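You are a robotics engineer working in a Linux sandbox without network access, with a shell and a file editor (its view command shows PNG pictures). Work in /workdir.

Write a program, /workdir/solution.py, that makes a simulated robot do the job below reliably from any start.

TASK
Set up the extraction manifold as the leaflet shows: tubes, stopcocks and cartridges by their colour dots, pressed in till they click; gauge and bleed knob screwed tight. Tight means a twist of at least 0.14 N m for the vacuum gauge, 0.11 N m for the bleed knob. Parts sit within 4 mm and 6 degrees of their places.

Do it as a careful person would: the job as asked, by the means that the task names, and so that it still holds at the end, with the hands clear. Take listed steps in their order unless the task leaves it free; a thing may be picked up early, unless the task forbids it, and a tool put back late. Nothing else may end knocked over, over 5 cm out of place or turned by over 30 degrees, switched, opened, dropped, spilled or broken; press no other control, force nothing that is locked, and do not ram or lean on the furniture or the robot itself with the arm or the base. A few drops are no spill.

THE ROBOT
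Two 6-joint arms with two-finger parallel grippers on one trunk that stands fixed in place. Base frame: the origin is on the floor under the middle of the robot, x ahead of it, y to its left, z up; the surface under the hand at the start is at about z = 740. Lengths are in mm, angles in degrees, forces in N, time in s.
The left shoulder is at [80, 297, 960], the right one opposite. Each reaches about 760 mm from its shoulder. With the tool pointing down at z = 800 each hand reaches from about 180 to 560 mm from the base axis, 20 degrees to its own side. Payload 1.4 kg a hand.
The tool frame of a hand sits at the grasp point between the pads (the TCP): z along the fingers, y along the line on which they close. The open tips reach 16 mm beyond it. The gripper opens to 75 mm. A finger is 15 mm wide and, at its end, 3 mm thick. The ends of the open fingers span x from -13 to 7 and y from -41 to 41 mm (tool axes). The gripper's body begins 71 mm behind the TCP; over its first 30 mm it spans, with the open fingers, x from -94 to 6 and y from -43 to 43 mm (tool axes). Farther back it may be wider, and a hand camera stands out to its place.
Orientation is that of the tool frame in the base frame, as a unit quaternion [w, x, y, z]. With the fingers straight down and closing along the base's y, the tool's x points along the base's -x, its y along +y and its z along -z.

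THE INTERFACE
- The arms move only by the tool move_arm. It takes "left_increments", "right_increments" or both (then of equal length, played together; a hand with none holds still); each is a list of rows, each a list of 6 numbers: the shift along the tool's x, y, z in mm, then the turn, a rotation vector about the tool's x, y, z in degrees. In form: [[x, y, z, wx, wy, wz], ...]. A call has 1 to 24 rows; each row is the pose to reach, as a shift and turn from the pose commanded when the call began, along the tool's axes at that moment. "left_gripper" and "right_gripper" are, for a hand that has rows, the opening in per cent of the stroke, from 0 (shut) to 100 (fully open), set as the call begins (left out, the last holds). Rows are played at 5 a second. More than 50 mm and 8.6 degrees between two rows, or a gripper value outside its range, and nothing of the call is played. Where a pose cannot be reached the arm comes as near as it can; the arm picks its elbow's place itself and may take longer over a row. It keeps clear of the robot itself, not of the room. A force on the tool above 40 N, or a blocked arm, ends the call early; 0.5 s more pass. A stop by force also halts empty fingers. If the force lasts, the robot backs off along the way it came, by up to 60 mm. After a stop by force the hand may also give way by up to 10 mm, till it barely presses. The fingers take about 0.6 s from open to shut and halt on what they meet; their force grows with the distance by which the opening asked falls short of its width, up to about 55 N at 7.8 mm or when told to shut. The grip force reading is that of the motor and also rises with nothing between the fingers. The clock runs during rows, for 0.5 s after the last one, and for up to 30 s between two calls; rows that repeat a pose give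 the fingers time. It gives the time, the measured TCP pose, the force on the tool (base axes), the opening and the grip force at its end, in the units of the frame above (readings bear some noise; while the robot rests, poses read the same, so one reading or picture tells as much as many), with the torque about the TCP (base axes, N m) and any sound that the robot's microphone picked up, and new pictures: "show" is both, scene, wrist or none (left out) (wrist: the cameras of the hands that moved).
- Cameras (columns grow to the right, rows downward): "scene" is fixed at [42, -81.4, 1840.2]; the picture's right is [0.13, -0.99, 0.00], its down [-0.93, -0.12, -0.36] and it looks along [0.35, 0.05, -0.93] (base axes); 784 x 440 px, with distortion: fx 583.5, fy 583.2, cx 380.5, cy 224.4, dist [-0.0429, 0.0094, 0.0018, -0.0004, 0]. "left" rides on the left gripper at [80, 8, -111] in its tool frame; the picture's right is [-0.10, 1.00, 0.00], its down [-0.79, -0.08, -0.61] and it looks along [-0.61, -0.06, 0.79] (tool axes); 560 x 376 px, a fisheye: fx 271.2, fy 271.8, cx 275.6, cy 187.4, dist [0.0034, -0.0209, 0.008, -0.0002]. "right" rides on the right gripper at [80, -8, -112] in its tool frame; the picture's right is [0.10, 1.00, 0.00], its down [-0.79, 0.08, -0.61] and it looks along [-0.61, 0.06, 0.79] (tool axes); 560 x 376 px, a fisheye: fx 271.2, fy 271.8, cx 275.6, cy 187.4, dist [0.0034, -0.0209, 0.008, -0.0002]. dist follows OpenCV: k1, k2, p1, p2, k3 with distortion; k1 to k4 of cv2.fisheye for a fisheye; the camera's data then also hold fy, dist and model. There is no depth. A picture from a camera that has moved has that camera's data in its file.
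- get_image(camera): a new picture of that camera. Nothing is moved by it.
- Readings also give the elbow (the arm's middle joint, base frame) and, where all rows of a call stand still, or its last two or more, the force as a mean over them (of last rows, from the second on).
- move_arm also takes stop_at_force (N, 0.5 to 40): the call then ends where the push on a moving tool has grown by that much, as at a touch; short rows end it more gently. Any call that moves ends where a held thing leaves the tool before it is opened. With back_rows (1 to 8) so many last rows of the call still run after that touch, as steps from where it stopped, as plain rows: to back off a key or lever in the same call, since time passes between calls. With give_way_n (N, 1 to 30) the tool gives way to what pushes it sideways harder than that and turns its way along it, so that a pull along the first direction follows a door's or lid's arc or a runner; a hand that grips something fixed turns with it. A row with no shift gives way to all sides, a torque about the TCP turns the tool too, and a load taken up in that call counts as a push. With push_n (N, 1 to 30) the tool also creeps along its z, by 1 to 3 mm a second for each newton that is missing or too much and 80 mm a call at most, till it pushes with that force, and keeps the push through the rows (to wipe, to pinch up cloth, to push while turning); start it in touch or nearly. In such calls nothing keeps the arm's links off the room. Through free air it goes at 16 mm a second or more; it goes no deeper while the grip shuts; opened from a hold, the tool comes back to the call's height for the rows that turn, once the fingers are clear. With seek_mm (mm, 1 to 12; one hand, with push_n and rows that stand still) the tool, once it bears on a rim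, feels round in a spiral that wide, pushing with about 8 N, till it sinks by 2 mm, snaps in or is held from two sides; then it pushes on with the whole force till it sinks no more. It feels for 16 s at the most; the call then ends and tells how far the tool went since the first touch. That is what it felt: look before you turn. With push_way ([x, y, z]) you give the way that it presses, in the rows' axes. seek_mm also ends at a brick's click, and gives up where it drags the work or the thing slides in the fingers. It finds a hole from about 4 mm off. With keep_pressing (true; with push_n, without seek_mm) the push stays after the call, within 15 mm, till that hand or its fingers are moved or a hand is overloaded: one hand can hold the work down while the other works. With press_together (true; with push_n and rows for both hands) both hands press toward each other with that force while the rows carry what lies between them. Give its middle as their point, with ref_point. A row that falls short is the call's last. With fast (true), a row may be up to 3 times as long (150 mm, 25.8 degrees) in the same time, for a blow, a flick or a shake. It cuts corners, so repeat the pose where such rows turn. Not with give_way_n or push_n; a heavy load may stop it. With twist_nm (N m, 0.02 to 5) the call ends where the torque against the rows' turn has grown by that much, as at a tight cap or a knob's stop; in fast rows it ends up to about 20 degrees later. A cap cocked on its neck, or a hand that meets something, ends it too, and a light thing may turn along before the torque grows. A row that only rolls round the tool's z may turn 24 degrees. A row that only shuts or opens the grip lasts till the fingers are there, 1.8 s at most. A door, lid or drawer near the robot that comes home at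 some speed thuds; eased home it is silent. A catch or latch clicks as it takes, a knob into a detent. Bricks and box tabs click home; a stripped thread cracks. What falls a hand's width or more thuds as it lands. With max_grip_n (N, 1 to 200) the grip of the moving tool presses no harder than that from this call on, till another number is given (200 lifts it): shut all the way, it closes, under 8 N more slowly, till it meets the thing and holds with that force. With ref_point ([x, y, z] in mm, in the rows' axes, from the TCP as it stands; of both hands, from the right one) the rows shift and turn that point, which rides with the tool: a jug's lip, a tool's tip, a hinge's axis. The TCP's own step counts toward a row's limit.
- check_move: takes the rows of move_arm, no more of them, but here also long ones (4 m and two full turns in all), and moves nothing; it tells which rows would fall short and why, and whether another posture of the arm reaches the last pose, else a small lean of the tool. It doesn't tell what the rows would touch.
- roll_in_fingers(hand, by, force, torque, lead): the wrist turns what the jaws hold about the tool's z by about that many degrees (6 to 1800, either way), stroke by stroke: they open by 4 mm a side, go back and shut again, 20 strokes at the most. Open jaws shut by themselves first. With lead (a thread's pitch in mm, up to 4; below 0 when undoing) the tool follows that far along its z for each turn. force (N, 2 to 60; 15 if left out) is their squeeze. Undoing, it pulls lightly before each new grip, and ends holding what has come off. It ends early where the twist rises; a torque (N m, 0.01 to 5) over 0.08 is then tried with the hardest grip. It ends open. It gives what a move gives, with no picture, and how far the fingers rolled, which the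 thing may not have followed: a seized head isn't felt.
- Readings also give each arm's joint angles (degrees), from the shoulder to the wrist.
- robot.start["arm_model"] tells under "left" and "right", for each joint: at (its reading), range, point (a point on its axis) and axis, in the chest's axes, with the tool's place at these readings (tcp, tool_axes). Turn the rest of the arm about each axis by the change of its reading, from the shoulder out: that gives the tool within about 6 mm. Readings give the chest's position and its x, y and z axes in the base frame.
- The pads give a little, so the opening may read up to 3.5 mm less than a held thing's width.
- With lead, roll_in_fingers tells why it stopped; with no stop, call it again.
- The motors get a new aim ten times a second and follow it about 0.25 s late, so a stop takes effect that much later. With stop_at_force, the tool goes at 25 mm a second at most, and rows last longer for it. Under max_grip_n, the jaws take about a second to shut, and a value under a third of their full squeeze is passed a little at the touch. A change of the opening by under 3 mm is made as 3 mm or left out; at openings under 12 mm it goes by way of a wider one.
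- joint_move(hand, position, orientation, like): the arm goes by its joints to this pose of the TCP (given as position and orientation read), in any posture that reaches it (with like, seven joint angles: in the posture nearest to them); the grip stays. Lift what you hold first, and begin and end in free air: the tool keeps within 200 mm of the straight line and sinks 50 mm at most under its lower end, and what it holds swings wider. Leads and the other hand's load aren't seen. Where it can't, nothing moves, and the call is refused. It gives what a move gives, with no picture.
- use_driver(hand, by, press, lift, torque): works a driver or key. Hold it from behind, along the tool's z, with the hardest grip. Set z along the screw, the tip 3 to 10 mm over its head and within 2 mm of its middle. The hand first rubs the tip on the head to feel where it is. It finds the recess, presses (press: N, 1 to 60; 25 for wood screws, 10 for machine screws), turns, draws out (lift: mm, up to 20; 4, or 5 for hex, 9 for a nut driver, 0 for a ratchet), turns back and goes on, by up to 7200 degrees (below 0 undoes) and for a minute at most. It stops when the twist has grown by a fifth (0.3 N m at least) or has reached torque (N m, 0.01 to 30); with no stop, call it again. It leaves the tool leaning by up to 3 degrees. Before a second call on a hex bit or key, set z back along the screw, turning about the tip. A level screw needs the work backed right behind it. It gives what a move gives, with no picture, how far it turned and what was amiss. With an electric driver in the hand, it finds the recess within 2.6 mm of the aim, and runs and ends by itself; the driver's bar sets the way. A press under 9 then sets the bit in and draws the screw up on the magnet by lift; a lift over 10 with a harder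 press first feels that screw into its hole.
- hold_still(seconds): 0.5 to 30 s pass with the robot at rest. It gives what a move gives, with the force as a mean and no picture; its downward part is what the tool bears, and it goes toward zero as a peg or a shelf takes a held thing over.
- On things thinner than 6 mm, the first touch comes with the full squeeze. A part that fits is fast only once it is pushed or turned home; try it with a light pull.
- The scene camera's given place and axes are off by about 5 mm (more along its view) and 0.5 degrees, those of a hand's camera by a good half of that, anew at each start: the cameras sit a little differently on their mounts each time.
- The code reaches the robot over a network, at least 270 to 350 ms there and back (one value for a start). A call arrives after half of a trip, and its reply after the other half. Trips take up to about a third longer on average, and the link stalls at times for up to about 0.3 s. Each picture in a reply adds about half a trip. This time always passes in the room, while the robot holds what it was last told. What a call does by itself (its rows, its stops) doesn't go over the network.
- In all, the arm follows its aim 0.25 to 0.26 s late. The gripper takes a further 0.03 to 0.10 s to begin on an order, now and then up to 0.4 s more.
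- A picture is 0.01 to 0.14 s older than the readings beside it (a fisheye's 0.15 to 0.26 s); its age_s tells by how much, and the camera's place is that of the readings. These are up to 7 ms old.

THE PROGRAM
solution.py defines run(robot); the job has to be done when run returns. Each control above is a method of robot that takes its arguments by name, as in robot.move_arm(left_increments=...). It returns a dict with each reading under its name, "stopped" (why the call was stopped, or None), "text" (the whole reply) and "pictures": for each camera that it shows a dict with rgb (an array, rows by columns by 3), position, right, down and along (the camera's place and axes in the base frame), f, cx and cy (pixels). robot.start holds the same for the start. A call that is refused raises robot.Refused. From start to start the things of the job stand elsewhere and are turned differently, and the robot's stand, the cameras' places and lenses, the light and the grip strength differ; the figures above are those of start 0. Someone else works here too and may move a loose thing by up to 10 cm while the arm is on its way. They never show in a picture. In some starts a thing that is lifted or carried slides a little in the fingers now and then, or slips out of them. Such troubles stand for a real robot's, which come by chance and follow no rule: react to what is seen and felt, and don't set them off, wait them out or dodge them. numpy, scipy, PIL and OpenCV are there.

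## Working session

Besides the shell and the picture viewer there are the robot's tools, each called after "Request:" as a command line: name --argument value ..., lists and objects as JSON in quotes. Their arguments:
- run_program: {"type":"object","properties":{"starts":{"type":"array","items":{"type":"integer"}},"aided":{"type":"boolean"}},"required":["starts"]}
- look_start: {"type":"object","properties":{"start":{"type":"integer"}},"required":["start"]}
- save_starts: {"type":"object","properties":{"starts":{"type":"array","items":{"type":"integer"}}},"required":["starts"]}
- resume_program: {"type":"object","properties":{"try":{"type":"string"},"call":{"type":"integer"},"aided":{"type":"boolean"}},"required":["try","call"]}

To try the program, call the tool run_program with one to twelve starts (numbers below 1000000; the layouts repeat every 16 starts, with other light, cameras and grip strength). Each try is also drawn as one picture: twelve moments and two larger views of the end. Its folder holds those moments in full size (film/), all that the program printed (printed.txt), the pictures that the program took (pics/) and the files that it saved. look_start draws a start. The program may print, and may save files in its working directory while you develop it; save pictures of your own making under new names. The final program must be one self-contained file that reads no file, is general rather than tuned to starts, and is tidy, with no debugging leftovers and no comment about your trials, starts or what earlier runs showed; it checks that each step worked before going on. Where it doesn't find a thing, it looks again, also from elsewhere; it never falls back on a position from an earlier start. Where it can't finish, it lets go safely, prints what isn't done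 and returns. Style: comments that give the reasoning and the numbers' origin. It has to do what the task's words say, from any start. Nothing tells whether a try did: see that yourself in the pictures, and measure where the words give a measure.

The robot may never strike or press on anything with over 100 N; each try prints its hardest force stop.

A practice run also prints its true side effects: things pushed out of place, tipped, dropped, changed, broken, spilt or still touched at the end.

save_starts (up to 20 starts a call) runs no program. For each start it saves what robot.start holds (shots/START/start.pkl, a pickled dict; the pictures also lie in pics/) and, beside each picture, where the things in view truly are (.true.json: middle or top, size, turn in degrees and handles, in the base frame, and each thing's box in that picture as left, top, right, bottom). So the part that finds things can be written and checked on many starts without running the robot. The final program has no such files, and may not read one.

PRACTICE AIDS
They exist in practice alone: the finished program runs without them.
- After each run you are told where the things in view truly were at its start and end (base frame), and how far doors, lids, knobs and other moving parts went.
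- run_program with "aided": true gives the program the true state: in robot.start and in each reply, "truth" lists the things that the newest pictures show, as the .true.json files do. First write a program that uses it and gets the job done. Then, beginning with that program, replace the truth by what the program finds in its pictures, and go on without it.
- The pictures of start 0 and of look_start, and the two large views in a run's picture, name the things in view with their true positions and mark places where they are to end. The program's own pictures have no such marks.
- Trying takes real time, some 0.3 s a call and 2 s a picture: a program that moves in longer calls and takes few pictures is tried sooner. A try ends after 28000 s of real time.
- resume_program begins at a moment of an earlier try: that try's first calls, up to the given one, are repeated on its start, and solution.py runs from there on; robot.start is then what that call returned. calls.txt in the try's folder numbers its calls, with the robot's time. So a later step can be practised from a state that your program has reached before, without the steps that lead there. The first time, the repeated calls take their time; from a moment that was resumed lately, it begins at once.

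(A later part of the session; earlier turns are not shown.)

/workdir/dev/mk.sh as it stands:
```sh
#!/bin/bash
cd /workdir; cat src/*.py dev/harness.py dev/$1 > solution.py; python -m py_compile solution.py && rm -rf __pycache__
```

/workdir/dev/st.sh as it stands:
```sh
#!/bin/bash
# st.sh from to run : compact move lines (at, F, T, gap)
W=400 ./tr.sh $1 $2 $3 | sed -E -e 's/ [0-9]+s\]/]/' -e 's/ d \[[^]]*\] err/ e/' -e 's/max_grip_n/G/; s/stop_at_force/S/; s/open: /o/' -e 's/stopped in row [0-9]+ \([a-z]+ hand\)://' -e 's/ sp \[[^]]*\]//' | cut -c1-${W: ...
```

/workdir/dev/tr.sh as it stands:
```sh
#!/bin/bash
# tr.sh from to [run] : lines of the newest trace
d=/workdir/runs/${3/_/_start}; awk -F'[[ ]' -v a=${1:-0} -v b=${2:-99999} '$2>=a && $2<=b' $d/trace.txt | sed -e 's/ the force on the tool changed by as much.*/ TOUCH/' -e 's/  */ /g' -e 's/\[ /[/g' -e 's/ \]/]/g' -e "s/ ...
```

```bash
cd /workdir; cat src/i_hands.py src/j_job.py; cat dev/harness.py
```

```text
# ---------------------------------------------------------------- taking and placing

# Where to try next if a part misses its hole: across and along the closing line. Across comes
# first, as only that way can a part have shifted between the pads.
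ASIDE = ((0, 0), (0, 0), (1.5, 0), (-1.5, 0), (0, 1.5), (0, -1.5), (3, 0), (-3, 0), (4.5, 0), (-4.5, 0))


class Handler(Scout):
    """Takes things and puts them down, each time aiming from a picture taken just before."""

    def lower(self, arm, T, step):
        """Go down to a pose or till something bears; friction can fake a light touch, so it is tried twice."""
        for force in (6, 11):
            if arm.line(T, step, stop_at_force=force) or arm.place()[2, 3] < T[2, 3] + 6.5:
                return

    def approach(self, arm, site, frame_, opening):
        """Bring the open fingers round a thing."""
        thing = site.thing

        def at(height):
            return raised(thing.pose @ frame_, height)

        self.travel(arm, at(site.hover(frame_)), opening)
        self.confirm(arm, thing)
        if max(apart(site.at, thing.pose)) > 6:
            raise Trouble(f'the {thing.name} is not quite where it seemed')
        if site.hover(frame_) > 36:
            arm.line(at(site.hover(frame_) - 9), 4)
        arm.line(at(18), 6)
        if thing.seat is None:
            self.confirm(arm, thing)
        self.lower(arm, at(0), 4)
        if apart(arm.place(), at(0))[0] > 7:
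            thing.astray = thing.seat is None
            raise Trouble(f'the fingers do not get round the {thing.name}')

    def seize(self, arm, site, number):
        thing, table = site.thing, site.table
        frame_, width, span = table.frame[number], table.width[number], table.span[number]
        opening = site.opening(arm.hand, frame_, span)
        self.approach(arm, site, frame_, opening)
        # The pads bring a thing into the middle and square it to themselves; the rest of a miss stays.
        miss = to_row(inverse(arm.place()) @ thing.pose @ frame_) * (1, 0, 1, 0, 1, 0)
        arm.grip(0, max_grip_n=200)
        if not width - PAD_GIVE < arm.gap < span + 2.5:
            thing.astray = thing.seat is None or arm.gap < width
            arm.grip(opening)
            raise Trouble(f'the fingers missed the {thing.name}')
        if thing is self.world.lid:
            frame_ = table.frame[table.key == table.key[number]][0]
        arm.take(thing, from_row(miss) @ inverse(frame_), width, span)

    def put(self, arm, site):
        """Set the held thing into a site and let go of it."""
        thing, planned, spin = arm.load, None, None

        def at(height):
            return raised(site.place() @ spin @ inverse(arm.hold), height)

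        for across, along in ASIDE:
            # A thing that has slid far in the fingers needs another pose of the hand.
            for _ in range(2):
                if planned is None or max(apart(planned, arm.hold)) > 6:
                    planned, (cost, spin) = arm.hold, site.spin_for(arm.hand, arm.hold, arm.span)
                    if np.isinf(cost):
                        raise Trouble(f'the {thing.name} lies badly in the hand')
                    self.travel(arm, at(site.lift))
                    if site.seat is self.world.tray or site.twist:
                        self.confirm(arm, site.seat)
                    else:
                        self.match(arm.view())
            arm.line(at(site.depth + 12), 3.5)
            self.match(arm.view())
            closing = unit(at(0)[:3, 1] * (1, 1, 0))
            aside = across * np.cross(closing, EZ) + along * closing
            aim = pose(aside) @ at(0)
            # Near full stretch a small turn of the tool is a large one of the elbow, which overshoots.
            if site.seat is self.world.lid and apart(aim, arm.place())[1] < 2.5:
                aim = pose(aside - self.offset(arm, site)) @ arm.place()
            # Short steps use up the joints' friction before the part meets the rim.
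            for height in (5.5, 3, 2.5, 2):
                arm.line(raised(aim, site.depth + height), 2, stop_at_force=8)
                if height < 4 and np.hypot(*(self.offset(arm, site) - aside)[:2]) < 0.6:
                    break
            if site.seat is self.world.lid:
                arm.line(raised(aim, site.depth - 4), 1.5)
                seated = self.click_home(arm, site)
            else:
                self.lower(arm, raised(aim, -4), 2 if site.depth < 30 else 4.5)
                seated = self.offset(arm, site)[2] < max(3.5, site.depth / 6)
            if seated and (not site.twist or self.start_thread(arm, site)):
                self.release(arm, site, spun(2, -site.twist) @ spin)
                return
            arm.line(raised(arm.place(), site.depth + 14 - self.offset(arm, site)[2]), 5, trust=0)
        raise Trouble(f'the {thing.name} does not go in')

    def offset(self, arm, site):
        """How far the foot of the thing in the hand is from its place."""
        return (arm.place() @ arm.hold - site.place())[:3, 3]

    def start_thread(self, arm, site):
        """Press a valve part into its hole and turn it a little. True if it then holds against a light pull."""
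        arm.press(8)
        arm.relax()
        turned = arm.place() @ arm.hold @ spun(2, -site.twist) @ inverse(arm.hold)
        arm.line(raised(turned, -0.5), 12, trust=0)
        arm.line(raised(turned, 9), 1.5, trust=0, stop_at_force=7)
        return (arm.place() - turned)[2, 3] < 4.5 and arm.line(turned, 2, trust=0)

    def click_home(self, arm, site):
        """Press a part into its socket till it snaps. False if it has missed the socket.

        One that is in but does not snap stays there: pulling it out would lift the lid.
        """
        part, rim = arm.load, site.depth - 2.5
        # The fits take up to 25 N, and friction in the joints eats some 6 N of what is asked.
        for most in (32, 41):
            # A cartridge is tight from the start; the other parts drop most of the way.
            part.done = arm.press(most, np.inf if part.kind == 'cartridge' else site.place()[2, 3] + rim)
            offset = self.offset(arm, site)
            if part.done or np.hypot(*offset[:2]) > 4.5 or not -4 < offset[2] < rim:
                return part.done
        return True

    def release(self, arm, site, spin):
        thing = arm.load
        frame_ = spin @ inverse(arm.hold)
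        arm.relax()
        if site.seat is None:
            site.local = pose(self.offset(arm, site) * (1, 1, 0)) @ site.local
        arm.load = thing.holder = None
        self.settle(thing, site, spin)
        arm.grip(site.opening(arm.hand, frame_, arm.span))
        arm.line(raised(arm.place(), site.hover(frame_)))

    def set_down(self, arm):
        """Get rid of a held thing where it can be taken anew: in a free hole, or else on the bench."""
        thing = arm.load
        for find in (free_holes, free_spots):
            sites = find(self.world, thing)
            costs = [site.spin_for(arm.hand, arm.hold, arm.span)[0] for site in sites]
            for k in np.argsort(costs)[:2]:
                if arm.load and np.isfinite(costs[k]):
                    with contextlib.suppress(Trouble):
                        self.put(arm, sites[k])
        if arm.load:
            self.let_go(arm)

    def let_go(self, arm):
        """Lower a held thing, leaning as it does, onto the most open spot in reach."""
        thing, room, now = arm.load, bench_room(self.world, arm.load), pose(axes=arm.place()[:3, :3])
        points = skin(thing.solids(now @ arm.hold))[:, :3]
        height = BENCH + 30 - min(points[:, 2].min(), -12)
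        spots = [spun(2, swing, shoulder(arm.hand) * (1, 1, 0)) @ spun(2, yaw, (radius, 0, height))
                 for swing in range(-72, 73, 8) for radius in (280, 350, 420) for yaw in range(0, 360, 20)]
        spot = min(spots, key=lambda T: strain(posture(arm.hand, T @ now)) + 600 / max(room(apply(T, points)).min(), 1))
        self.travel(arm, spot @ now)
        self.lower(arm, raised(spot @ now, -36), 3)
        arm.relax()
        arm.lose()
        arm.grip(STROKE)
        arm.withdraw()

    def fetch(self, site):
        """Get a small thing out of an awkward place with any pinch, and put it where it can be taken properly."""
        hand, frame_, opening = rough_grip(site)
        arm, thing = self.arms[hand], site.thing
        self.approach(arm, site, frame_, opening)
        arm.grip(0, max_grip_n=25)
        if arm.gap < 3:
            thing.astray = True
            arm.grip(opening)
            raise Trouble(f'the fingers missed the {thing.name}')
        # It may still turn between the pads, so only nearly shut fingers mean that it is lost.
        arm.take(thing, inverse(frame_), PAD_GIVE + 3, opening)
        arm.withdraw()
        self.let_go(arm)

    def drag(self, site):
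        """Pull the lid along the bench toward where it can be lifted."""
        pull = best_drag(self.world, site)
        if pull is None:
            raise Impasse('the lid is out of reach')
        hand, frame_, hook, shift = pull
        arm, opening = self.arms[hand], 60 if hook else 32
        self.approach(arm, site, frame_, opening)
        if not hook:
            arm.grip(0, max_grip_n=30)
        # The soft wrist is set against the lid's friction of about 2 N, and a hook is kept down.
        start, force = arm.place(), 2 * unit(shift) - 1.0 * hook * EZ
        count = int(np.linalg.norm(shift) / 7) + 1
        arm.follow([straining(hand, pose(shift * k / count) @ start, force * min(1, k / 3), 16 * EZ)
                    for k in range(1, count + 1)], 0, stop_at_force=18)
        arm.relax()
        self.world.put(site.thing, pose((arm.place() - start)[:3, 3] * (1, 1, 0)) @ site.thing.pose)
        site.thing.astray = True
        arm.grip(opening)
        arm.withdraw()

    def recover(self, thing, sites):
        """Get back to empty hands and a known place for the thing."""
        for arm in self.arms.values():
            arm.withdraw()
            if arm.load:
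                self.set_down(arm)
        self.catch_up()
        if thing.astray:
            self.relocate(thing, sites)

    def bring(self, thing, goals):
        """Carry a thing to one of the sites that `goals` gives, with as many stops and new tries as it needs."""
        sites, reason = goals(), 'it takes too many stops'
        for _ in range(10):
            try:
                self.recover(thing, sites)
                local = thing.pose if thing.seat is None else inverse(thing.seat.pose) @ thing.pose
                start, ends = Site(self.world, thing, thing.seat, local, thing.depth), goals()
                if not ends:
                    return
                leg = route(self.world, start, ends)
                if leg:
                    hand, number, end = leg
                    arm, sites = self.arms[hand], [start, end]
                    self.seize(arm, start, number)
                    arm.line(raised(arm.place(), start.lift))
                    self.put(arm, end)
                    if end in ends:
                        return
                    # A stopcock that was held by the very tips may have turned, so it is looked at again.
                    thing.astray = thing.kind == 'stopcock' and not start.table.firm[number]
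                elif thing is self.world.lid and start.own.high[:, 2].max() < BENCH + LID_TOP + 5:
                    self.drag(start)
                elif thing.kind in RESTS and thing.seat is None:
                    self.fetch(start)
                else:
                    raise Impasse(f'no hand can bring the {thing.name} to its place')
            except Impasse:
                raise
            except Trouble as trouble:
                reason = trouble
                self.world.mishaps += [arm.place() for arm in self.arms.values()]
        raise Impasse(f'gave up on the {thing.name}: {reason}')


# ---------------------------------------------------------------- the job

# Valve parts: how deep they drop before the thread takes, how deep they end, the pitch, and a
# grip that slips at about 0.35 N m. So the fingers act as a torque wrench, at twice what is asked.
THREADS = {'gauge': (4.5, 8.5, 1.25, 24), 'knob': (0, 6.5, 1.1, 26)}
# The twist that counts as tight, over what the joints' friction takes: 0.14 N m and three times the
# noise of a mean of two readings.
TIGHT = 0.195


class Job(Handler):
    """The steps of the leaflet."""

    def __init__(self, robot):
        super().__init__(robot)
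        self.reasons = {}

    def fit(self, thing, seat, place, depth):
        def goals():
            there = thing.seat is seat and not thing.astray and apart(thing.pose, seat.pose @ pose(place))[0] < 10
            return [] if there else [Site(self.world, thing, seat, pose(place), depth)]

        self.bring(thing, goals)

    def fit_valve(self, thing):
        depth = THREADS[thing.kind][0]
        self.fit(thing, self.world.tank, (*VALVE_HOLES[thing.kind], BLOCK_TOP - depth), depth)
        self.screw(thing)

    def screw(self, thing):
        """Turn a valve part clockwise, stroke by stroke, till the fingers slip on it."""
        world, (first, last, pitch, squeeze) = self.world, THREADS[thing.kind]
        hole = pose((*VALVE_HOLES[thing.kind], BLOCK_TOP))
        hand, frame_, angle = best_stroke(Site(world, thing, world.tank, raised(hole, -last)))
        arm, width = self.arms[hand], ROUND_GRIPS[thing.kind][0]
        angles, opening = np.linspace(0, angle, int(angle / 7.5) + 2), width + 2 * SLACK
        site = Site(world, thing, world.tank, raised(hole, -thing.depth))
        thing.pose = site.at

        def at(angle_, depth):
            return world.tank.pose @ raised(hole, -min(depth, last)) @ spun(2, -angle_) @ frame_

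        # The arm's error changes along the stroke, so its far end gets a picture too.
        self.travel(arm, at(angle, thing.depth - site.hover(frame_)), opening)
        self.match(arm.view())
        self.approach(arm, site, frame_, opening)
        twists, length = [0.0] * 3, round(360 * (last - first) / pitch)
        for turned in range(round(360 * (thing.depth - first) / pitch), length + 4 * 360, angle):
            # In the first turn the hand runs ahead of the thread, which presses the part into it.
            depth, lead = first + pitch * turned / 360, pitch / 360 + (turned < 360) / angle
            arm.follow([at(a, depth + lead * a) for a in angles[1:]], 0.5, True, opening=0, max_grip_n=squeeze)
            twists.append(arm.torque[2])
            if abs(arm.gap - width) > PAD_GIVE:
                arm.relax()
                arm.grip(opening)
                world.mishaps.append(arm.place())
                thing.astray = turned < 360
                raise Trouble(f'the fingers slipped off the {thing.name}')
            arm.follow([at(a, depth + pitch * angle / 360) for a in angles[-2::-1]], 0, True, opening=opening)
            # No stroke more than needed: at about 0.5 N m the tank begins to turn on the bench.
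            thing.done = np.mean(twists[-2:]) > np.clip(np.median(twists), 0, 0.08) + TIGHT
            if turned >= 360:
                thing.depth = last if thing.done else min(depth, last)
                thing.pose = world.tank.pose @ raised(hole, -thing.depth)
            if thing.done:
                arm.withdraw()
                self.belief.loosen(world.tank, (1.5, 1.5, 0, 0, 0, 1))
                self.confirm(arm, thing)
                return
            # Past the thread's length, a weak twist means that the fingers slip too soon.
            if turned > length + 180:
                squeeze = min(1.1 * squeeze, 45)
        raise Impasse(f'the {thing.name} does not get tight')

    def fit_into_tank(self, thing, height):
        """The rack and the lid: a picture has to show them in place."""
        tank = self.world.tank
        self.fit(thing, tank, (0, 0, height), TANK_RIM - height)
        arm = min(self.arms.values(), key=lambda some: apart(some.place(), tank.pose)[0])
        for skip in range(3):
            if thing in self.match(self.look_at(apply(tank.pose, (0, 0, 140)), skip) if skip else arm.view())[1]:
                if max(apart(thing.pose, raised(tank.pose, height))) < 4:
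                    thing.done = True
                    return
        raise Trouble(f'the {thing.name} does not sit right')

    def fit_tube(self, tube):
        self.fit(tube, self.world.rack, (PORTS[tube.colour], 0, 4), RACK_TOP - 4)
        tube.done = True

    def stand_up(self, part):
        """A lying part goes into the tray first, while the lid is not yet in the way."""
        with contextlib.suppress(Trouble):
            self.bring(part, lambda: [] if part.seat else free_holes(self.world, part))

    def fit_on_lid(self, part):
        """Stopcocks and the plug go 7 mm into the lid, cartridges 8 mm into the stopcocks."""
        lid, x = self.world.lid, PORTS[part.colour or 'grey']
        height, depth = (LID_TOP + 20, 8) if part.kind == 'cartridge' else (LID_TOP - 7, 7)
        if part.kind == 'cartridge' and not any(t.kind == 'stopcock' and t.colour == part.colour for t in self.world.riders(lid)):
            raise Impasse(f'the {part.name} has no stopcock to go on')
        if part.seat is lid and not part.astray:
            self.press_again(part)
        else:
            self.fit(part, lid, (x, 0, height), depth)
        if not part.done:
            raise Trouble(f'the {part.name} was not heard to click')

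    def press_again(self, part):
        """Press a part that stands in its socket, with the grip that suits that place best."""
        site = Site(self.world, part, part.seat, inverse(part.seat.pose) @ part.pose, part.depth)
        cost, hand, number = transfer(site, site)
        if np.isinf(cost):
            raise Impasse(f'no hand gets at the {part.name}')
        arm, frame_ = self.arms[hand], site.table.frame[number]
        self.seize(arm, site, number)
        self.click_home(arm, site)
        self.release(arm, site, frame_ @ arm.hold)

    def attempt(self, step, things):
        """Do a step for each of the things; one that fails is tried again after the others."""
        for _ in range(3):
            for thing in things:
                if not thing.done:
                    try:
                        step(thing)
                    except Trouble as trouble:
                        self.reasons[thing] = trouble
        return all(thing.done for thing in things)

    def assemble(self):
        world = self.world
        # From the far port to the near one, so that nothing is carried over parts that stand already.
        tubes, cartridges, stopcocks = (sorted(world.parts[kind], key=lambda t: -PORTS[t.colour]) for kind in TRAY_ROWS)
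        self.attempt(self.fit_valve, [world.gauge, world.knob])
        if self.attempt(lambda rack: self.fit_into_tank(rack, TANK_FLOOR), [world.rack]) and self.attempt(self.fit_tube, tubes):
            for cartridge in cartridges:
                self.stand_up(cartridge)
            if self.attempt(lambda lid: self.fit_into_tank(lid, LID_HEIGHT), [world.lid]):
                self.attempt(self.fit_on_lid, [world.plug] + stopcocks)
                self.attempt(self.fit_on_lid, cartridges)

    def finish(self):
        """Empty hands, out of the way, and a word on what is left."""
        for arm in self.arms.values():
            with contextlib.suppress(Trouble):
                arm.withdraw()
                if arm.load:
                    self.set_down(arm)
                self.travel(arm, PARKED)
        world = self.world
        for thing in world.things:
            if not thing.done and thing not in (world.tank, world.tray, world.stand, world.leaflet):
                print(f'Not done: the {thing.name} ({self.reasons.get(thing, "an earlier step failed")}).')


def run(robot):
    job = Job(robot)
    try:
        job.survey()
        job.assemble()
    except Exception as trouble:
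        # Whatever has gone wrong, the hands are still to be emptied and the rest is to be reported.
        print(f'Stopped: {trouble}.')
    job.finish()


# ================================================================ development only
import pickle, time, sys, re, os, traceback, glob
np.set_printoptions(precision=1,suppress=True,linewidth=220)
class Log:
    def __init__(s,r,n=0):
        s.r=r; s.start=r.start; s.Refused=r.Refused; s.f=open('log.pkl','wb'); s.n=n; s.put('start',{},r.start); s.truth={}
    def put(s,name,kw,out):
        o=out
        if isinstance(out,dict):
            o=dict(out)
            if 'pictures' in o: o['pictures']={c:{k:(cv2.imencode('.png',v)[1].tobytes() if k=='rgb' else v) for k,v in p.items()} for c,p in o['pictures'].items()}
        pickle.dump((s.n,name,kw,o),s.f); s.f.flush(); s.n+=1
    def __getattr__(s,name):
        def call(**kw):
            if time.time()-T0>MAXS: raise Enough()
            try: out=getattr(s.r,name)(**kw)
            except s.r.Refused as e:
                s.put(name,kw,{'refused':str(e)}); raise
            s.put(name,kw,out); s.last=out
            for t in out.get('truth') or []: s.truth[t['name']]=t
            return out
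        return call
LOG=None; T0=time.time(); OUT=None
def say(*a):
    print(f'[{LOG.n-1} {time.time()-T0:.0f}s]',*a,file=OUT,flush=True)
def drawfit(fit,sc=2,im=None):
    p=fit.picture; im=cv2.resize(p.rgb,None,fx=sc,fy=sc,interpolation=cv2.INTER_CUBIC) if im is None else im
    for k,it in enumerate(fit.items,1):
        for u in p.project(apply(fit.view(k),fit.visible(k)[:,POINT])): cv2.circle(im,tuple(np.round(((u+.5)*sc-.5)*4).astype(int)),4,(0,255,0) if it['held'] else (255,0,255),-1,cv2.LINE_AA,2)
    return im
HELD=[None]
_ml=Scout.match_load
def match_load(self,view,picture):
    HELD[0]=_ml(self,view,picture); return HELD[0]
Scout.match_load=match_load
_match=Scout.match
def match(self,view,*a,**k):
    before=view.tool(); arm=view.arm; HELD[0]=None; g=arm.grasp
    fit,seen=_match(self,view,*a,**k); h=HELD[0]
    say('look',arm.hand[0],'d',to_row(inverse(before)@view.tool()),'sp',self.belief.spread(arm.hand,view.joints)[:3],' '.join(f"{t.name.replace(' ','_')}:{fit.items[n-1]['count']}/{fit.items[n-1]['share']*100:.0f}" for t,n in seen.items()),*(['HELD',h.change(1),h.last['count'],round(h.last['share'],2)] if h else ['HELD?'] if view.load else []))
    if view.n==LOG.n-1:
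        im=drawfit(fit); im=drawfit(h,im=im) if h else im
        cv2.imwrite(f'f{view.n:04d}.jpg',im[::-1,::-1,::-1],[1,85])
        with open('looks.pkl','ab') as f: pickle.dump(dict(n=view.n,hand=arm.hand,before=before,tool=view.tool(),mount=arm.mount,gap=view.gap,grasp=g,hold=arm.hold,load=view.load and view.load.name,spread=self.belief.spread(arm.hand,view.joints),things={t.name:(t.pose,t.seat and t.seat.name,t.depth) for t in self.world.placed()}),f)
    return fit,seen
Scout.match=match
_ti=Trouble.__init__
def ti(s,m):
    say('TROUBLE',m); Exception.__init__(s,m); TROUBLES[0]+=1
    if TROUBLES[0]>MAXT: raise Enough()
Trouble.__init__=ti
def traced(cls,name,fmt):
    f=getattr(cls,name)
    def g(self,*a,**k):
        say('>>',name,fmt(self,*a,**k)); return f(self,*a,**k)
    setattr(cls,name,g)
sitename=lambda s: f"{s.thing.name}@{s.seat.name if s.seat else 'bench'}{s.local[:3,3]}"
traced(Handler,'seize',lambda s,arm,site,n: f"{sitename(site)} {arm.hand} lean{site.table.lean[n]:.0f} tilt{site.table.tilt[n]:.0f} h{site.table.height[n]:.0f}")
traced(Handler,'put',lambda s,arm,site: sitename(site))
traced(Handler,'release',lambda s,arm,site,spin: f"off {s.offset(arm,site)} tilt {angle_between((arm.place()@arm.hold)[:3,2],site.at[:3,2]):.1f}")
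traced(Handler,'drag',lambda s,site: sitename(site))
traced(Scout,'relocate',lambda s,t,*a: t.name)
traced(Scout,'inspect',lambda s,t,p,r: f'{t.name} {p[:2]} missed {t.missed}')
traced(Job,'screw',lambda s,t: t.name)
_off=Handler.offset
def offset(s,arm,site):
    r=_off(s,arm,site); say('offset',r); return r
Handler.offset=offset
_vi=View.__init__
def vi(self,*a): _vi(self,*a); self.n=LOG.n-1
View.__init__=vi
_accept=Scout.accept
def accept(self,thing,s):
    _accept(self,thing,s); say('found',thing.name,'in',s.view.n,s.count,round(s.share,2),thing.pose[:3,3],thing.pose[:3,2],round(heading(thing.pose[:,0]),1))
Scout.accept=accept
_scan=Scout.scan
def scan(self,view,thing,*a):
    r=_scan(self,view,thing,*a)
    if r and (a or thing.kind in RESTS): say('scan',thing.name,view.n,' '.join(f'{s.merit:.0f}/{s.share*100:.0f}@{s.middle[0]:.0f},{s.middle[1]:.0f}^{s.pose[2,2]:.1f}' for s in r[:3]))
    return r
Scout.scan=scan
_play=Arm.play
def play(self,rows,opening=None,**o):
    r0=self.read; a0=self.aim; ok=_play(self,rows,opening,**o); want=a0@from_row(np.array(rows[-1],float))
    extra=[l[:150] for l in self.text.split('\n') if not re.match(r'(left|right)_|time|chest|stops so|(left|right) joints allow|truth',l)]
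    say(self.hand[0],len(rows),'d',self.read[:3,3]-r0[:3,3],'err',self.read[:3,3]-want[:3,3],round(apart(self.read,want)[1],1),'at',self.place()[:3,3],'F',self.force,'T',np.round(self.torque*100).astype(int),'gap',self.gap,{**o,**({} if opening is None else {'open':round(float(opening),1)})} or '',*extra)
    return ok
Arm.play=play
class Pk(pickle.Pickler):
    def persistent_id(s,o):
        if isinstance(o,Log): return 'LOG'
        if isinstance(o,type) and globals().get(o.__name__) is o and o.__module__==Scout.__module__: return o.__name__
class Un(pickle.Unpickler):
    def persistent_load(s,n): return LOG if n=='LOG' else globals()[n]
def checkpoint(job,tag=''):
    with open(f's{LOG.n-1:04d}.pkl','wb') as f: Pk(f).dump(job)
    say('CHECKPOINT',tag)
def stepped(name):
    f=getattr(Job,name)
    def g(self,thing,*a,**k):
        checkpoint(self,f'{name} {thing.name}'); return f(self,thing,*a,**k)
    setattr(Job,name,g)
for name in ('fit_valve','fit_into_tank','fit_tube','fit_on_lid','screw'): stepped(name)
def begin(robot,resume=None):
    global LOG,OUT
    OUT=open('trace.txt','w')
    if resume and robot.start['time']>0:
        LOG=Log(robot,resume[1]); job=Un(open(glob.glob(f'/workdir/runs/{resume[0]}*/s{resume[1]:04d}.pkl')[0],'rb')).load()
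        for t in job.world.things: t.paint(t.colour)
        return LOG,job
    LOG=Log(robot); return LOG,None
class Enough(Exception): pass
def run(robot):
    robot,job=begin(robot,RESUME)
    try:
        try:
            if job is None:
                job=Job(robot); job.survey()
            body(job)
        except Trouble as trouble:
            print(f'Stopped: {trouble}.')
        job.finish()
    except Enough: print("cut off by the harness")
    except Exception: print(traceback.format_exc()[-500:])
    print(f'calls {LOG.n} real {time.time()-T0:.0f}s cpu {time.process_time():.0f}s troubles {TROUBLES[0]}')
def body(job): job.assemble()
RESUME=None; MAXT=99; MAXS=1e9; TROUBLES=[0]
```

```bash
cd /workdir/runs; ls | tail -30; for r in 033_start1 033_start15 033_start89; do echo == $r; grep -nE ">> (put|release|screw|seize|relocate)|TROUBLE" $r*/trace.txt | sed -e 's/  */ /g' | cut -c1-160; done
```

```text
028_start7
028_start9
029_start10
029_start11
029_start12
029_start14
029_start15
029_start3
029_start5
029_start8
030_start80
030_start81
030_start83
030_start85
030_start87
030_start88
030_start89
030_start90
030_start92
030_start93
030_start94
030_start95
031_start89
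032_start89
033_start1
033_start15
033_start2
033_start6
033_start7
033_start89
== 033_start1
033_start1/trace.txt:99:[56 254s] >> seize gauge@bench[ 369.4 -474.7 740. ] right lean20 tilt0 h30
033_start1/trace.txt:108:[64 274s] >> put gauge@tank[-32. -93.3 27.5]
033_start1/trace.txt:126:[78 320s] >> release off [ 2.3 -0.6 0.5] tilt 0.8
033_start1/trace.txt:130:[80 325s] >> screw gauge
033_start1/trace.txt:221:[169 645s] >> seize knob@bench[ 348.5 -397.2 740. ] right lean20 tilt0 h22
033_start1/trace.txt:232:[179 674s] >> put knob@tank[ 32. -93.3 32. ]
033_start1/trace.txt:254:[195 728s] >> release off [ 1.3 -0.1 2.5] tilt 1.2
033_start1/trace.txt:258:[197 733s] >> screw knob
033_start1/trace.txt:417:[355 1290s] >> relocate tank
033_start1/trace.txt:432:[363 1319s] TROUBLE the tank was not seen where it had been
033_start15/trace.txt:104:[59 295s] >> seize gauge@bench[217.3 -65.2 740. ] right lean-10 tilt0 h30
033_start15/trace.txt:115:[69 323s] >> put gauge@tank[-32. -93.3 27.5]
033_start15/trace.txt:162:[105 446s] >> release off [-3.2 3.8 -7.6] tilt 0.1
033_start15/trace.txt:166:[107 449s] >> screw gauge
033_start15/trace.txt:286:[225 791s] >> seize knob@bench[ 226.2 -232.7 740. ] left lean35 tilt0 h22
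033_start15/trace.txt:293:[232 825s] TROUBLE the left arm falls short
033_start15/trace.txt:294:[232 825s] >> seize knob@bench[ 226.2 -232.7 740. ] right lean20 tilt0 h25
033_start15/trace.txt:307:[244 866s] >> put knob@tank[ 32. -93.3 32. ]
033_start15/trace.txt:323:[256 900s] >> release off [ 0.5 0.2 -0.2] tilt 0.3
033_start15/trace.txt:327:[258 903s] >> screw knob
== 033_start15
104:[59 295s] >> seize gauge@bench[217.3 -65.2 740. ] right lean-10 tilt0 h30
115:[69 323s] >> put gauge@tank[-32. -93.3 27.5]
162:[105 446s] >> release off [-3.2 3.8 -7.6] tilt 0.1
166:[107 449s] >> screw gauge
286:[225 791s] >> seize knob@bench[ 226.2 -232.7 740. ] left lean35 tilt0 h22
293:[232 825s] TROUBLE the left arm falls short
294:[232 825s] >> seize knob@bench[ 226.2 -232.7 740. ] right lean20 tilt0 h25
307:[244 866s] >> put knob@tank[ 32. -93.3 32. ]
323:[256 900s] >> release off [ 0.5 0.2 -0.2] tilt 0.3
327:[258 903s] >> screw knob
== 033_start89
107:[59 273s] >> seize gauge@bench[ 629.3 -201.6 739.8] right lean25 tilt10 h30
117:[68 300s] >> put gauge@tank[-32. -93.3 27.5]
141:[87 393s] >> release off [ 2.1 -1.5 -0.1] tilt 0.9
145:[89 397s] >> screw gauge
183:[125 598s] >> seize knob@bench[ 466.8 -273.5 740. ] right lean40 tilt0 h22
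193:[134 620s] >> put knob@tank[ 32. -93.3 32. ]
212:[148 660s] >> release off [-0.2 0. 0.9] tilt 0.6
216:[150 664s] >> screw knob
```

```bash
cd /workdir/dev; W=190 ./st.sh 69 108 033_15; echo; W=190 ./st.sh 346 372 033_1
```

```text
[69] r 4 e [0.4 0.4 -1.7] 0.1 at [217.3 -65.2 802.3] F [0.6 1.3 -2.] T [1 4 4] gap 40.9 
[69] >> put gauge@tank[-32. -93.3 27.5]
[70] r 4 e [0.3 0.7 -1.7] 0.2 at [217.6 -64.6 835.7] F [0.1 -0.1 -1.3] T [3 0 -4] gap 40.9 
[71] r 23 e [-1.7 0. 0.] 0.6 at [300.3 -139.9 833.] F [-0.5 0.1 -0.2] T [2 -1 0] gap 40.9 
[72] look r d [-1. 0.8 0.2 -0.2 -0.2 -0.] tray:313/70 tank:76/93 stand:72/100 HELD [5. 0.6 -7.2 -0.1 1.6 0.] 50 0.78
[73] r 4 e [-0.2 -0.9 -0.2] 0.1 at [306.8 -143.3 839.8] F [1.4 0.3 -0.3] T [-1 -3 1] gap 40.9 
[74] look r d [0.3 -0.3 0.1 -0. -0.1 0.] tray:313/67 tank:84/88 stand:76/97 HELD [0.1 0.1 -0.3 0.1 0.1 0.] 55 0.86
[75] r 4 e [-0.2 0.4 0.9] 0.3 at [306.8 -142. 827.6] F [0.1 -0.1 -0.5] T [-4 1 4] gap 40.9 
[76] look r d [0.4 0.1 -0.1 -0. -0. 0.] tank:82/95 tray:304/68 stand:78/100 HELD [0.1 0.1 -0.3 0. 0.1 -0.] 56 0.88
[77] r 4 e [0.5 0.2 0.8] 0.2 at [307.5 -142.1 821.1] F [-0.5 0. 0.] T [-2 1 3] gap 40.9 {S: 8}
[78] r 2 e [0.4 0.5 -0.5] 0.1 at [307.5 -142. 817.2] F [-0.8 0. -0.2] T [-3 4 2] gap 40.9 {S: 8}
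[78] offset [0.5 0.4 7.]
[79] r 6 e [0.2 -0.8 0.8] 0.1 at [307.1 -143. 807.1] F [-1.4 -0.2 4.] T [-1 5 3] gap 40.9 {S: 6}
[79] offset [0.1 -0.6 -3.2]
[80] r 2 e [6.7 -0.4 3.5] 2.0 at [306.1 -143. 806.3] F [0. 0.9 8.] T [5 1 -1] gap 40.9 
[81] r 2 e [-0. -0.5 -0.6] 0.1 at [308.4 -143.1 807.5] F [0.6 0.4 -0.5] T [-3 -4 -2] gap 40.9 
[82] r 6 e [2. 0.2 0.2] 0.5 at [309.7 -144.7 807.2] F [-1.8 -0.2 1.1] T [1 -1 -3] gap 40.9 
[83] r 7 e [0.3 -0.7 -0.6] 0.4 at [307.7 -145.3 815.8] F [0.3 0.1 -1.2] T [-3 -2 -1] gap 40.9 {S: 7}
[83] offset [2.2 -1.7 5.5]
[84] r 3 e [0.6 -0.2 -0.9] 0.2 at [308. -144.9 827.9] F [-0.1 0.3 -1.4] T [-3 -3 0] gap 40.9 
[85] r 17 e [-0.7 -0.3 0.4] 0.3 at [306.4 -142.6 827.1] F [0.2 1.2 -2.1] T [1 0 -4] gap 40.9 
[86] look r d [-0.3 0. 0. -0. 0. -0.] tank:79/94 tray:310/70 stand:76/97 HELD [0.1 0.1 -0.3 -0.1 0.4 0.] 57 0.89
[87] r 4 e [0.6 0.2 -0.1] 0.2 at [307.7 -142.1 820.1] F [-0.9 -0.6 -0.3] T [2 -2 -3] gap 40.9 {S: 8}
[88] r 2 e [0.8 0.6 -0.] 0.5 at [307.9 -141.7 817.7] F [-0.1 0. -1.1] T [1 -1 -1] gap 40.9 {S: 8}
[88] offset [0.7 0.9 7.5]
[89] r 1 e [-0.4 0.3 -0.] 0.2 at [306.8 -142. 817.2] F [-0.2 -0.6 -1.2] T [-1 3 0] gap 40.9 {S: 8}
[89] offset [-0.3 0.3 6.9]
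[90] r 6 e [-0.7 -0.4 1.2] 0.3 at [306.4 -142.6 807.4] F [-0.6 -0.1 1.4] T [1 0 0] gap 40.9 {S: 6}
[90] offset [-0.7 -0.3 -2.8]
[91] r 2 e [5. -1.4 4.5] 2.1 at [305.6 -142.9 806.7] F [-0.7 0.5 8.4] T [3 0 0] gap 40.9 
[92] r 2 e [0.3 -1.1 0.1] 0.5 at [307.7 -144. 807.2] F [-0.4 -0.1 -0.9] T [-6 -2 0] gap 40.9 
[93] r 5 e [0.3 0.9 0.6] 0.4 at [307.6 -145.8 807.3] F [-0.2 -0.5 -0.3] T [1 -2 2] gap 40.9 
[94] r 6 e [-0.3 -0.6 -0.8] 0.4 at [306.5 -146.2 815.4] F [0. -0.3 -1.7] T [-3 -3 -3] gap 40.9 {S: 7}
[94] offset [0.6 -3.1 5.1]
[95] r 3 e [-0.7 -0.8 -0.6] 0.2 at [305.7 -147. 828.2] F [0.5 0.8 -1.3] T [0 -4 0] gap 40.9 
[96] r 18 e [0.1 -0.3 0.] 0.4 at [307.2 -142.6 826.7] F [-0.8 -0.4 -0.4] T [-1 -4 -1] gap 40.9 
[97] look r d [-0.3 0.1 -0. 0. 0. -0.] tank:81/94 tray:305/69 stand:77/99 HELD [0.1 0.1 -0.3 -0.1 0.1 0.] 56 0.88
[98] r 4 e [0.1 -0.7 0.9] 0.2 at [306. -142.2 821.1] F [0.8 0.6 0.4] T [-3 4 -2] gap 40.9 {S: 8}
[99] r 2 e [0.2 -0.6 -0.] 0.2 at [306. -142.1 817.7] F [-0.3 -0.5 -0.8] T [0 -1 -2] gap 40.9 {S: 8}
[99] offset [-1.1 0.3 7.5]
[100] r 6 e [-0.6 1.3 -0.2] 0.5 at [305.2 -140.2 806.] F [0.1 0. -0.4] T [5 -1 3] gap 40.9 {S: 6}
[100] offset [-2. 2. -4.3]
[101] r 2 e [2.3 -1.1 0.6] 1.6 at [302. -139. 802.3] F [0.1 -0.2 1.4] T [-2 -7 1] gap 40.9 
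[102] r 1 e [0.4 -0.2 0.3] 0.6 at [302.3 -139.2 802.5] F [0.7 1.1 0.5] T [4 5 3] gap 40.9 
[103] r 6 e [0.9 1.2 0.4] 0.9 at [302.9 -140.5 802.5] F [-0.4 1.1 -0.2] T [-35 -5 3] gap 40.9 
[104] r 7 e [0.7 1.8 -8.9] 0.7 at [302.8 -140. 802.6] F [0.2 -1. -1.6] T [-1 -11 -1] gap 40.9 {S: 7}  TOUCH
[105] r 1 e [0.9 1.7 0.1] 0.7 at [302.9 -139.9 802.6] F [-0.1 -1.2 -2.2] T [-3 -11 -3] gap 40.9 
[105] offset [-3.2 3.8 -7.6]
[105] >> release off [-3.2 3.8 -7.6] tilt 0.1
[106] r 1 e [1.3 2.7 0.5] 0.6 at [303.3 -139. 803.] F [0. -0.2 0.] T [-3 0 0] gap 47.9 {o48.0}
[107] r 4 e [-0.6 -1. -0.] 0.2 at [302.7 -140. 833.] F [0.2 0.4 -0.8] T [3 -1 -2] gap 47.9 
[107] CHECKPOINT screw gauge
[107] >> screw gauge
[108] r 3 e [-0.1 0.2 -1.1] 0.4 at [302. -139.5 836.8] F [0.5 -0.5 -0.6] T [0 1 -1] gap 47.9 {o48.0}

[346] l 6 e [-0.3 -0.1 0.2] 0.7 at [313.9 -123.4 798.2] F [-1.2 0.8 -0.3] T [2 -2 4] gap 24.7 {G: 26, o0.0}
[347] l 6 e [-0.3 -1. 0.1] 0.2 at [311.5 -126.1 798.2] F [-1. 1. 0.3] T [2 -1 0] gap 31.7 {o32.0}
[348] l 6 e [-0.2 -0.3 -0.3] 0.6 at [314. -123.5 797.6] F [-1.2 1. 4.7] T [11 9 2] gap 25.0 {G: 26, o0.0}
[349] l 6 e [0.4 0.5 -0.7] 0.2 at [312.2 -124.6 797.3] F [-0.3 1.6 -0.1] T [-5 0 -2] gap 32.0 {o32.0}
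[350] l 6 e [-0.1 0.6 -0.6] 0.7 at [314.1 -122.7 797.3] F [0.8 -1.6 0.4] T [13 0 10] gap 25.0 {G: 26, o0.0}
[351] l 6 e [-0.3 0.4 0.5] 0.1 at [311.5 -124.7 798.5] F [-1.3 2.7 1.4] T [-3 1 0] gap 32.0 {o32.0}
[352] l 6 e [1. -1.2 1.2] 2.3 at [315.2 -124.5 799.1] F [-1.6 -1. 2.3] T [13 -3 37] gap 25.0 {G: 26, o0.0}
[353] l 6 e [-0.2 0.2 -0.4] 0.1 at [311.7 -124.9 797.6] F [-0.7 1.5 0.5] T [-2 1 0] gap 32.0 {o32.0}
[354] l 5 e [0.1 -0.4 -1.8] 0.2 at [311.9 -125.3 833.] F [0.5 1.4 -0.5] T [1 -2 0] gap 32.0 
[355] look l d [0.5 0.1 0. 0. -0. -0.] rack:76/70 stand:78/100 leaflet:35/100
[355] >> relocate tank
[355] >> inspect tank [368.9 -92.8] missed 0
[356] l 5 e [0.1 0.8 -1.5] 0.4 at [311.5 -124.3 901.4] F [0. -0.3 -0.4] T [2 2 -2] gap 32.0 
[357] l 20 e [-0.2 -0.8 1.2] 0.5 at [381.4 -61.8 915.2] F [-0.8 0.7 -0.9] T [1 -2 1] gap 74.7 {o75.0}
[358] look l d [-0.7 0.1 -0.2 -0.1 0. 0.1] lid:127/81 tank:110/94 rack:88/81 stand:71/100 leaflet:33/94
[358] scan tank 358 91/75@368,-93^1.0 72/74@445,-89^1.0 56/62@367,-71^1.0
[359] l 23 e [1.2 -0.5 -1.4] 0.4 at [423.3 427.3 969.5] F [0.1 0.4 0.2] T [0 -2 -3] gap 74.7 
[360] l 14 e [2.5 0. -0.4] 0.5 at [278.5 557.4 976.3] F [1.1 0.7 0.9] T [2 0 2] gap 74.7 
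[361] r 23 e [1.5 -0.5 1.6] 0.5 at [415.2 -298.8 937.8] F [0.4 -0.1 -0.5] T [-1 -4 -5] gap 75.1 {o75.0}
[362] r 15 e [0.8 -0.7 2.5] 0.8 at [388.1 -122.5 915.7] F [0.1 -0.7 0.7] T [-2 -4 1] gap 75.1 {o75.0}
[363] look r d [0.1 0.7 -0.5 -0.3 0.2 -0.1] tank:112/99 tray:126/77 stand:41/89 leaflet:28/100
[363] scan tank 363 91/76@368,-92^1.0 75/76@445,-88^1.0 46/56@365,-61^1.0
[363] found tank in 363 113 0.76 [406.4 -89.8 740.1] [-0. -0. 1.] -86.3
[363] look l d [0.1 0.3 0.2 -0. -0. 0.] lid:127/80 tank:110/94 rack:88/81 stand:71/100 leaflet:33/94
[363] look r d [-0.5 0.1 -0. 0. 0. -0.] tank:112/99 tray:126/77 stand:41/91 leaflet:28/100
[363] TROUBLE the tank was not seen where it had been
```

```bash
cd /workdir; cp -r src src_034; cd dev; ./mk.sh x9.py; tail -3 ../solution.py; df -h /workdir | tail -1; free -m
```

```text
def body(job): job.assemble()
RESUME=None; MAXT=99; MAXS=1e9; TROUBLES=[0]
MAXT=20; MAXS=9000
/dev/vda        252G   11G   71G  14% /
               total        used        free      shared  buff/cache   available
Mem:            3984         345        3606          13         275        3639
Swap:              0           0           0
```

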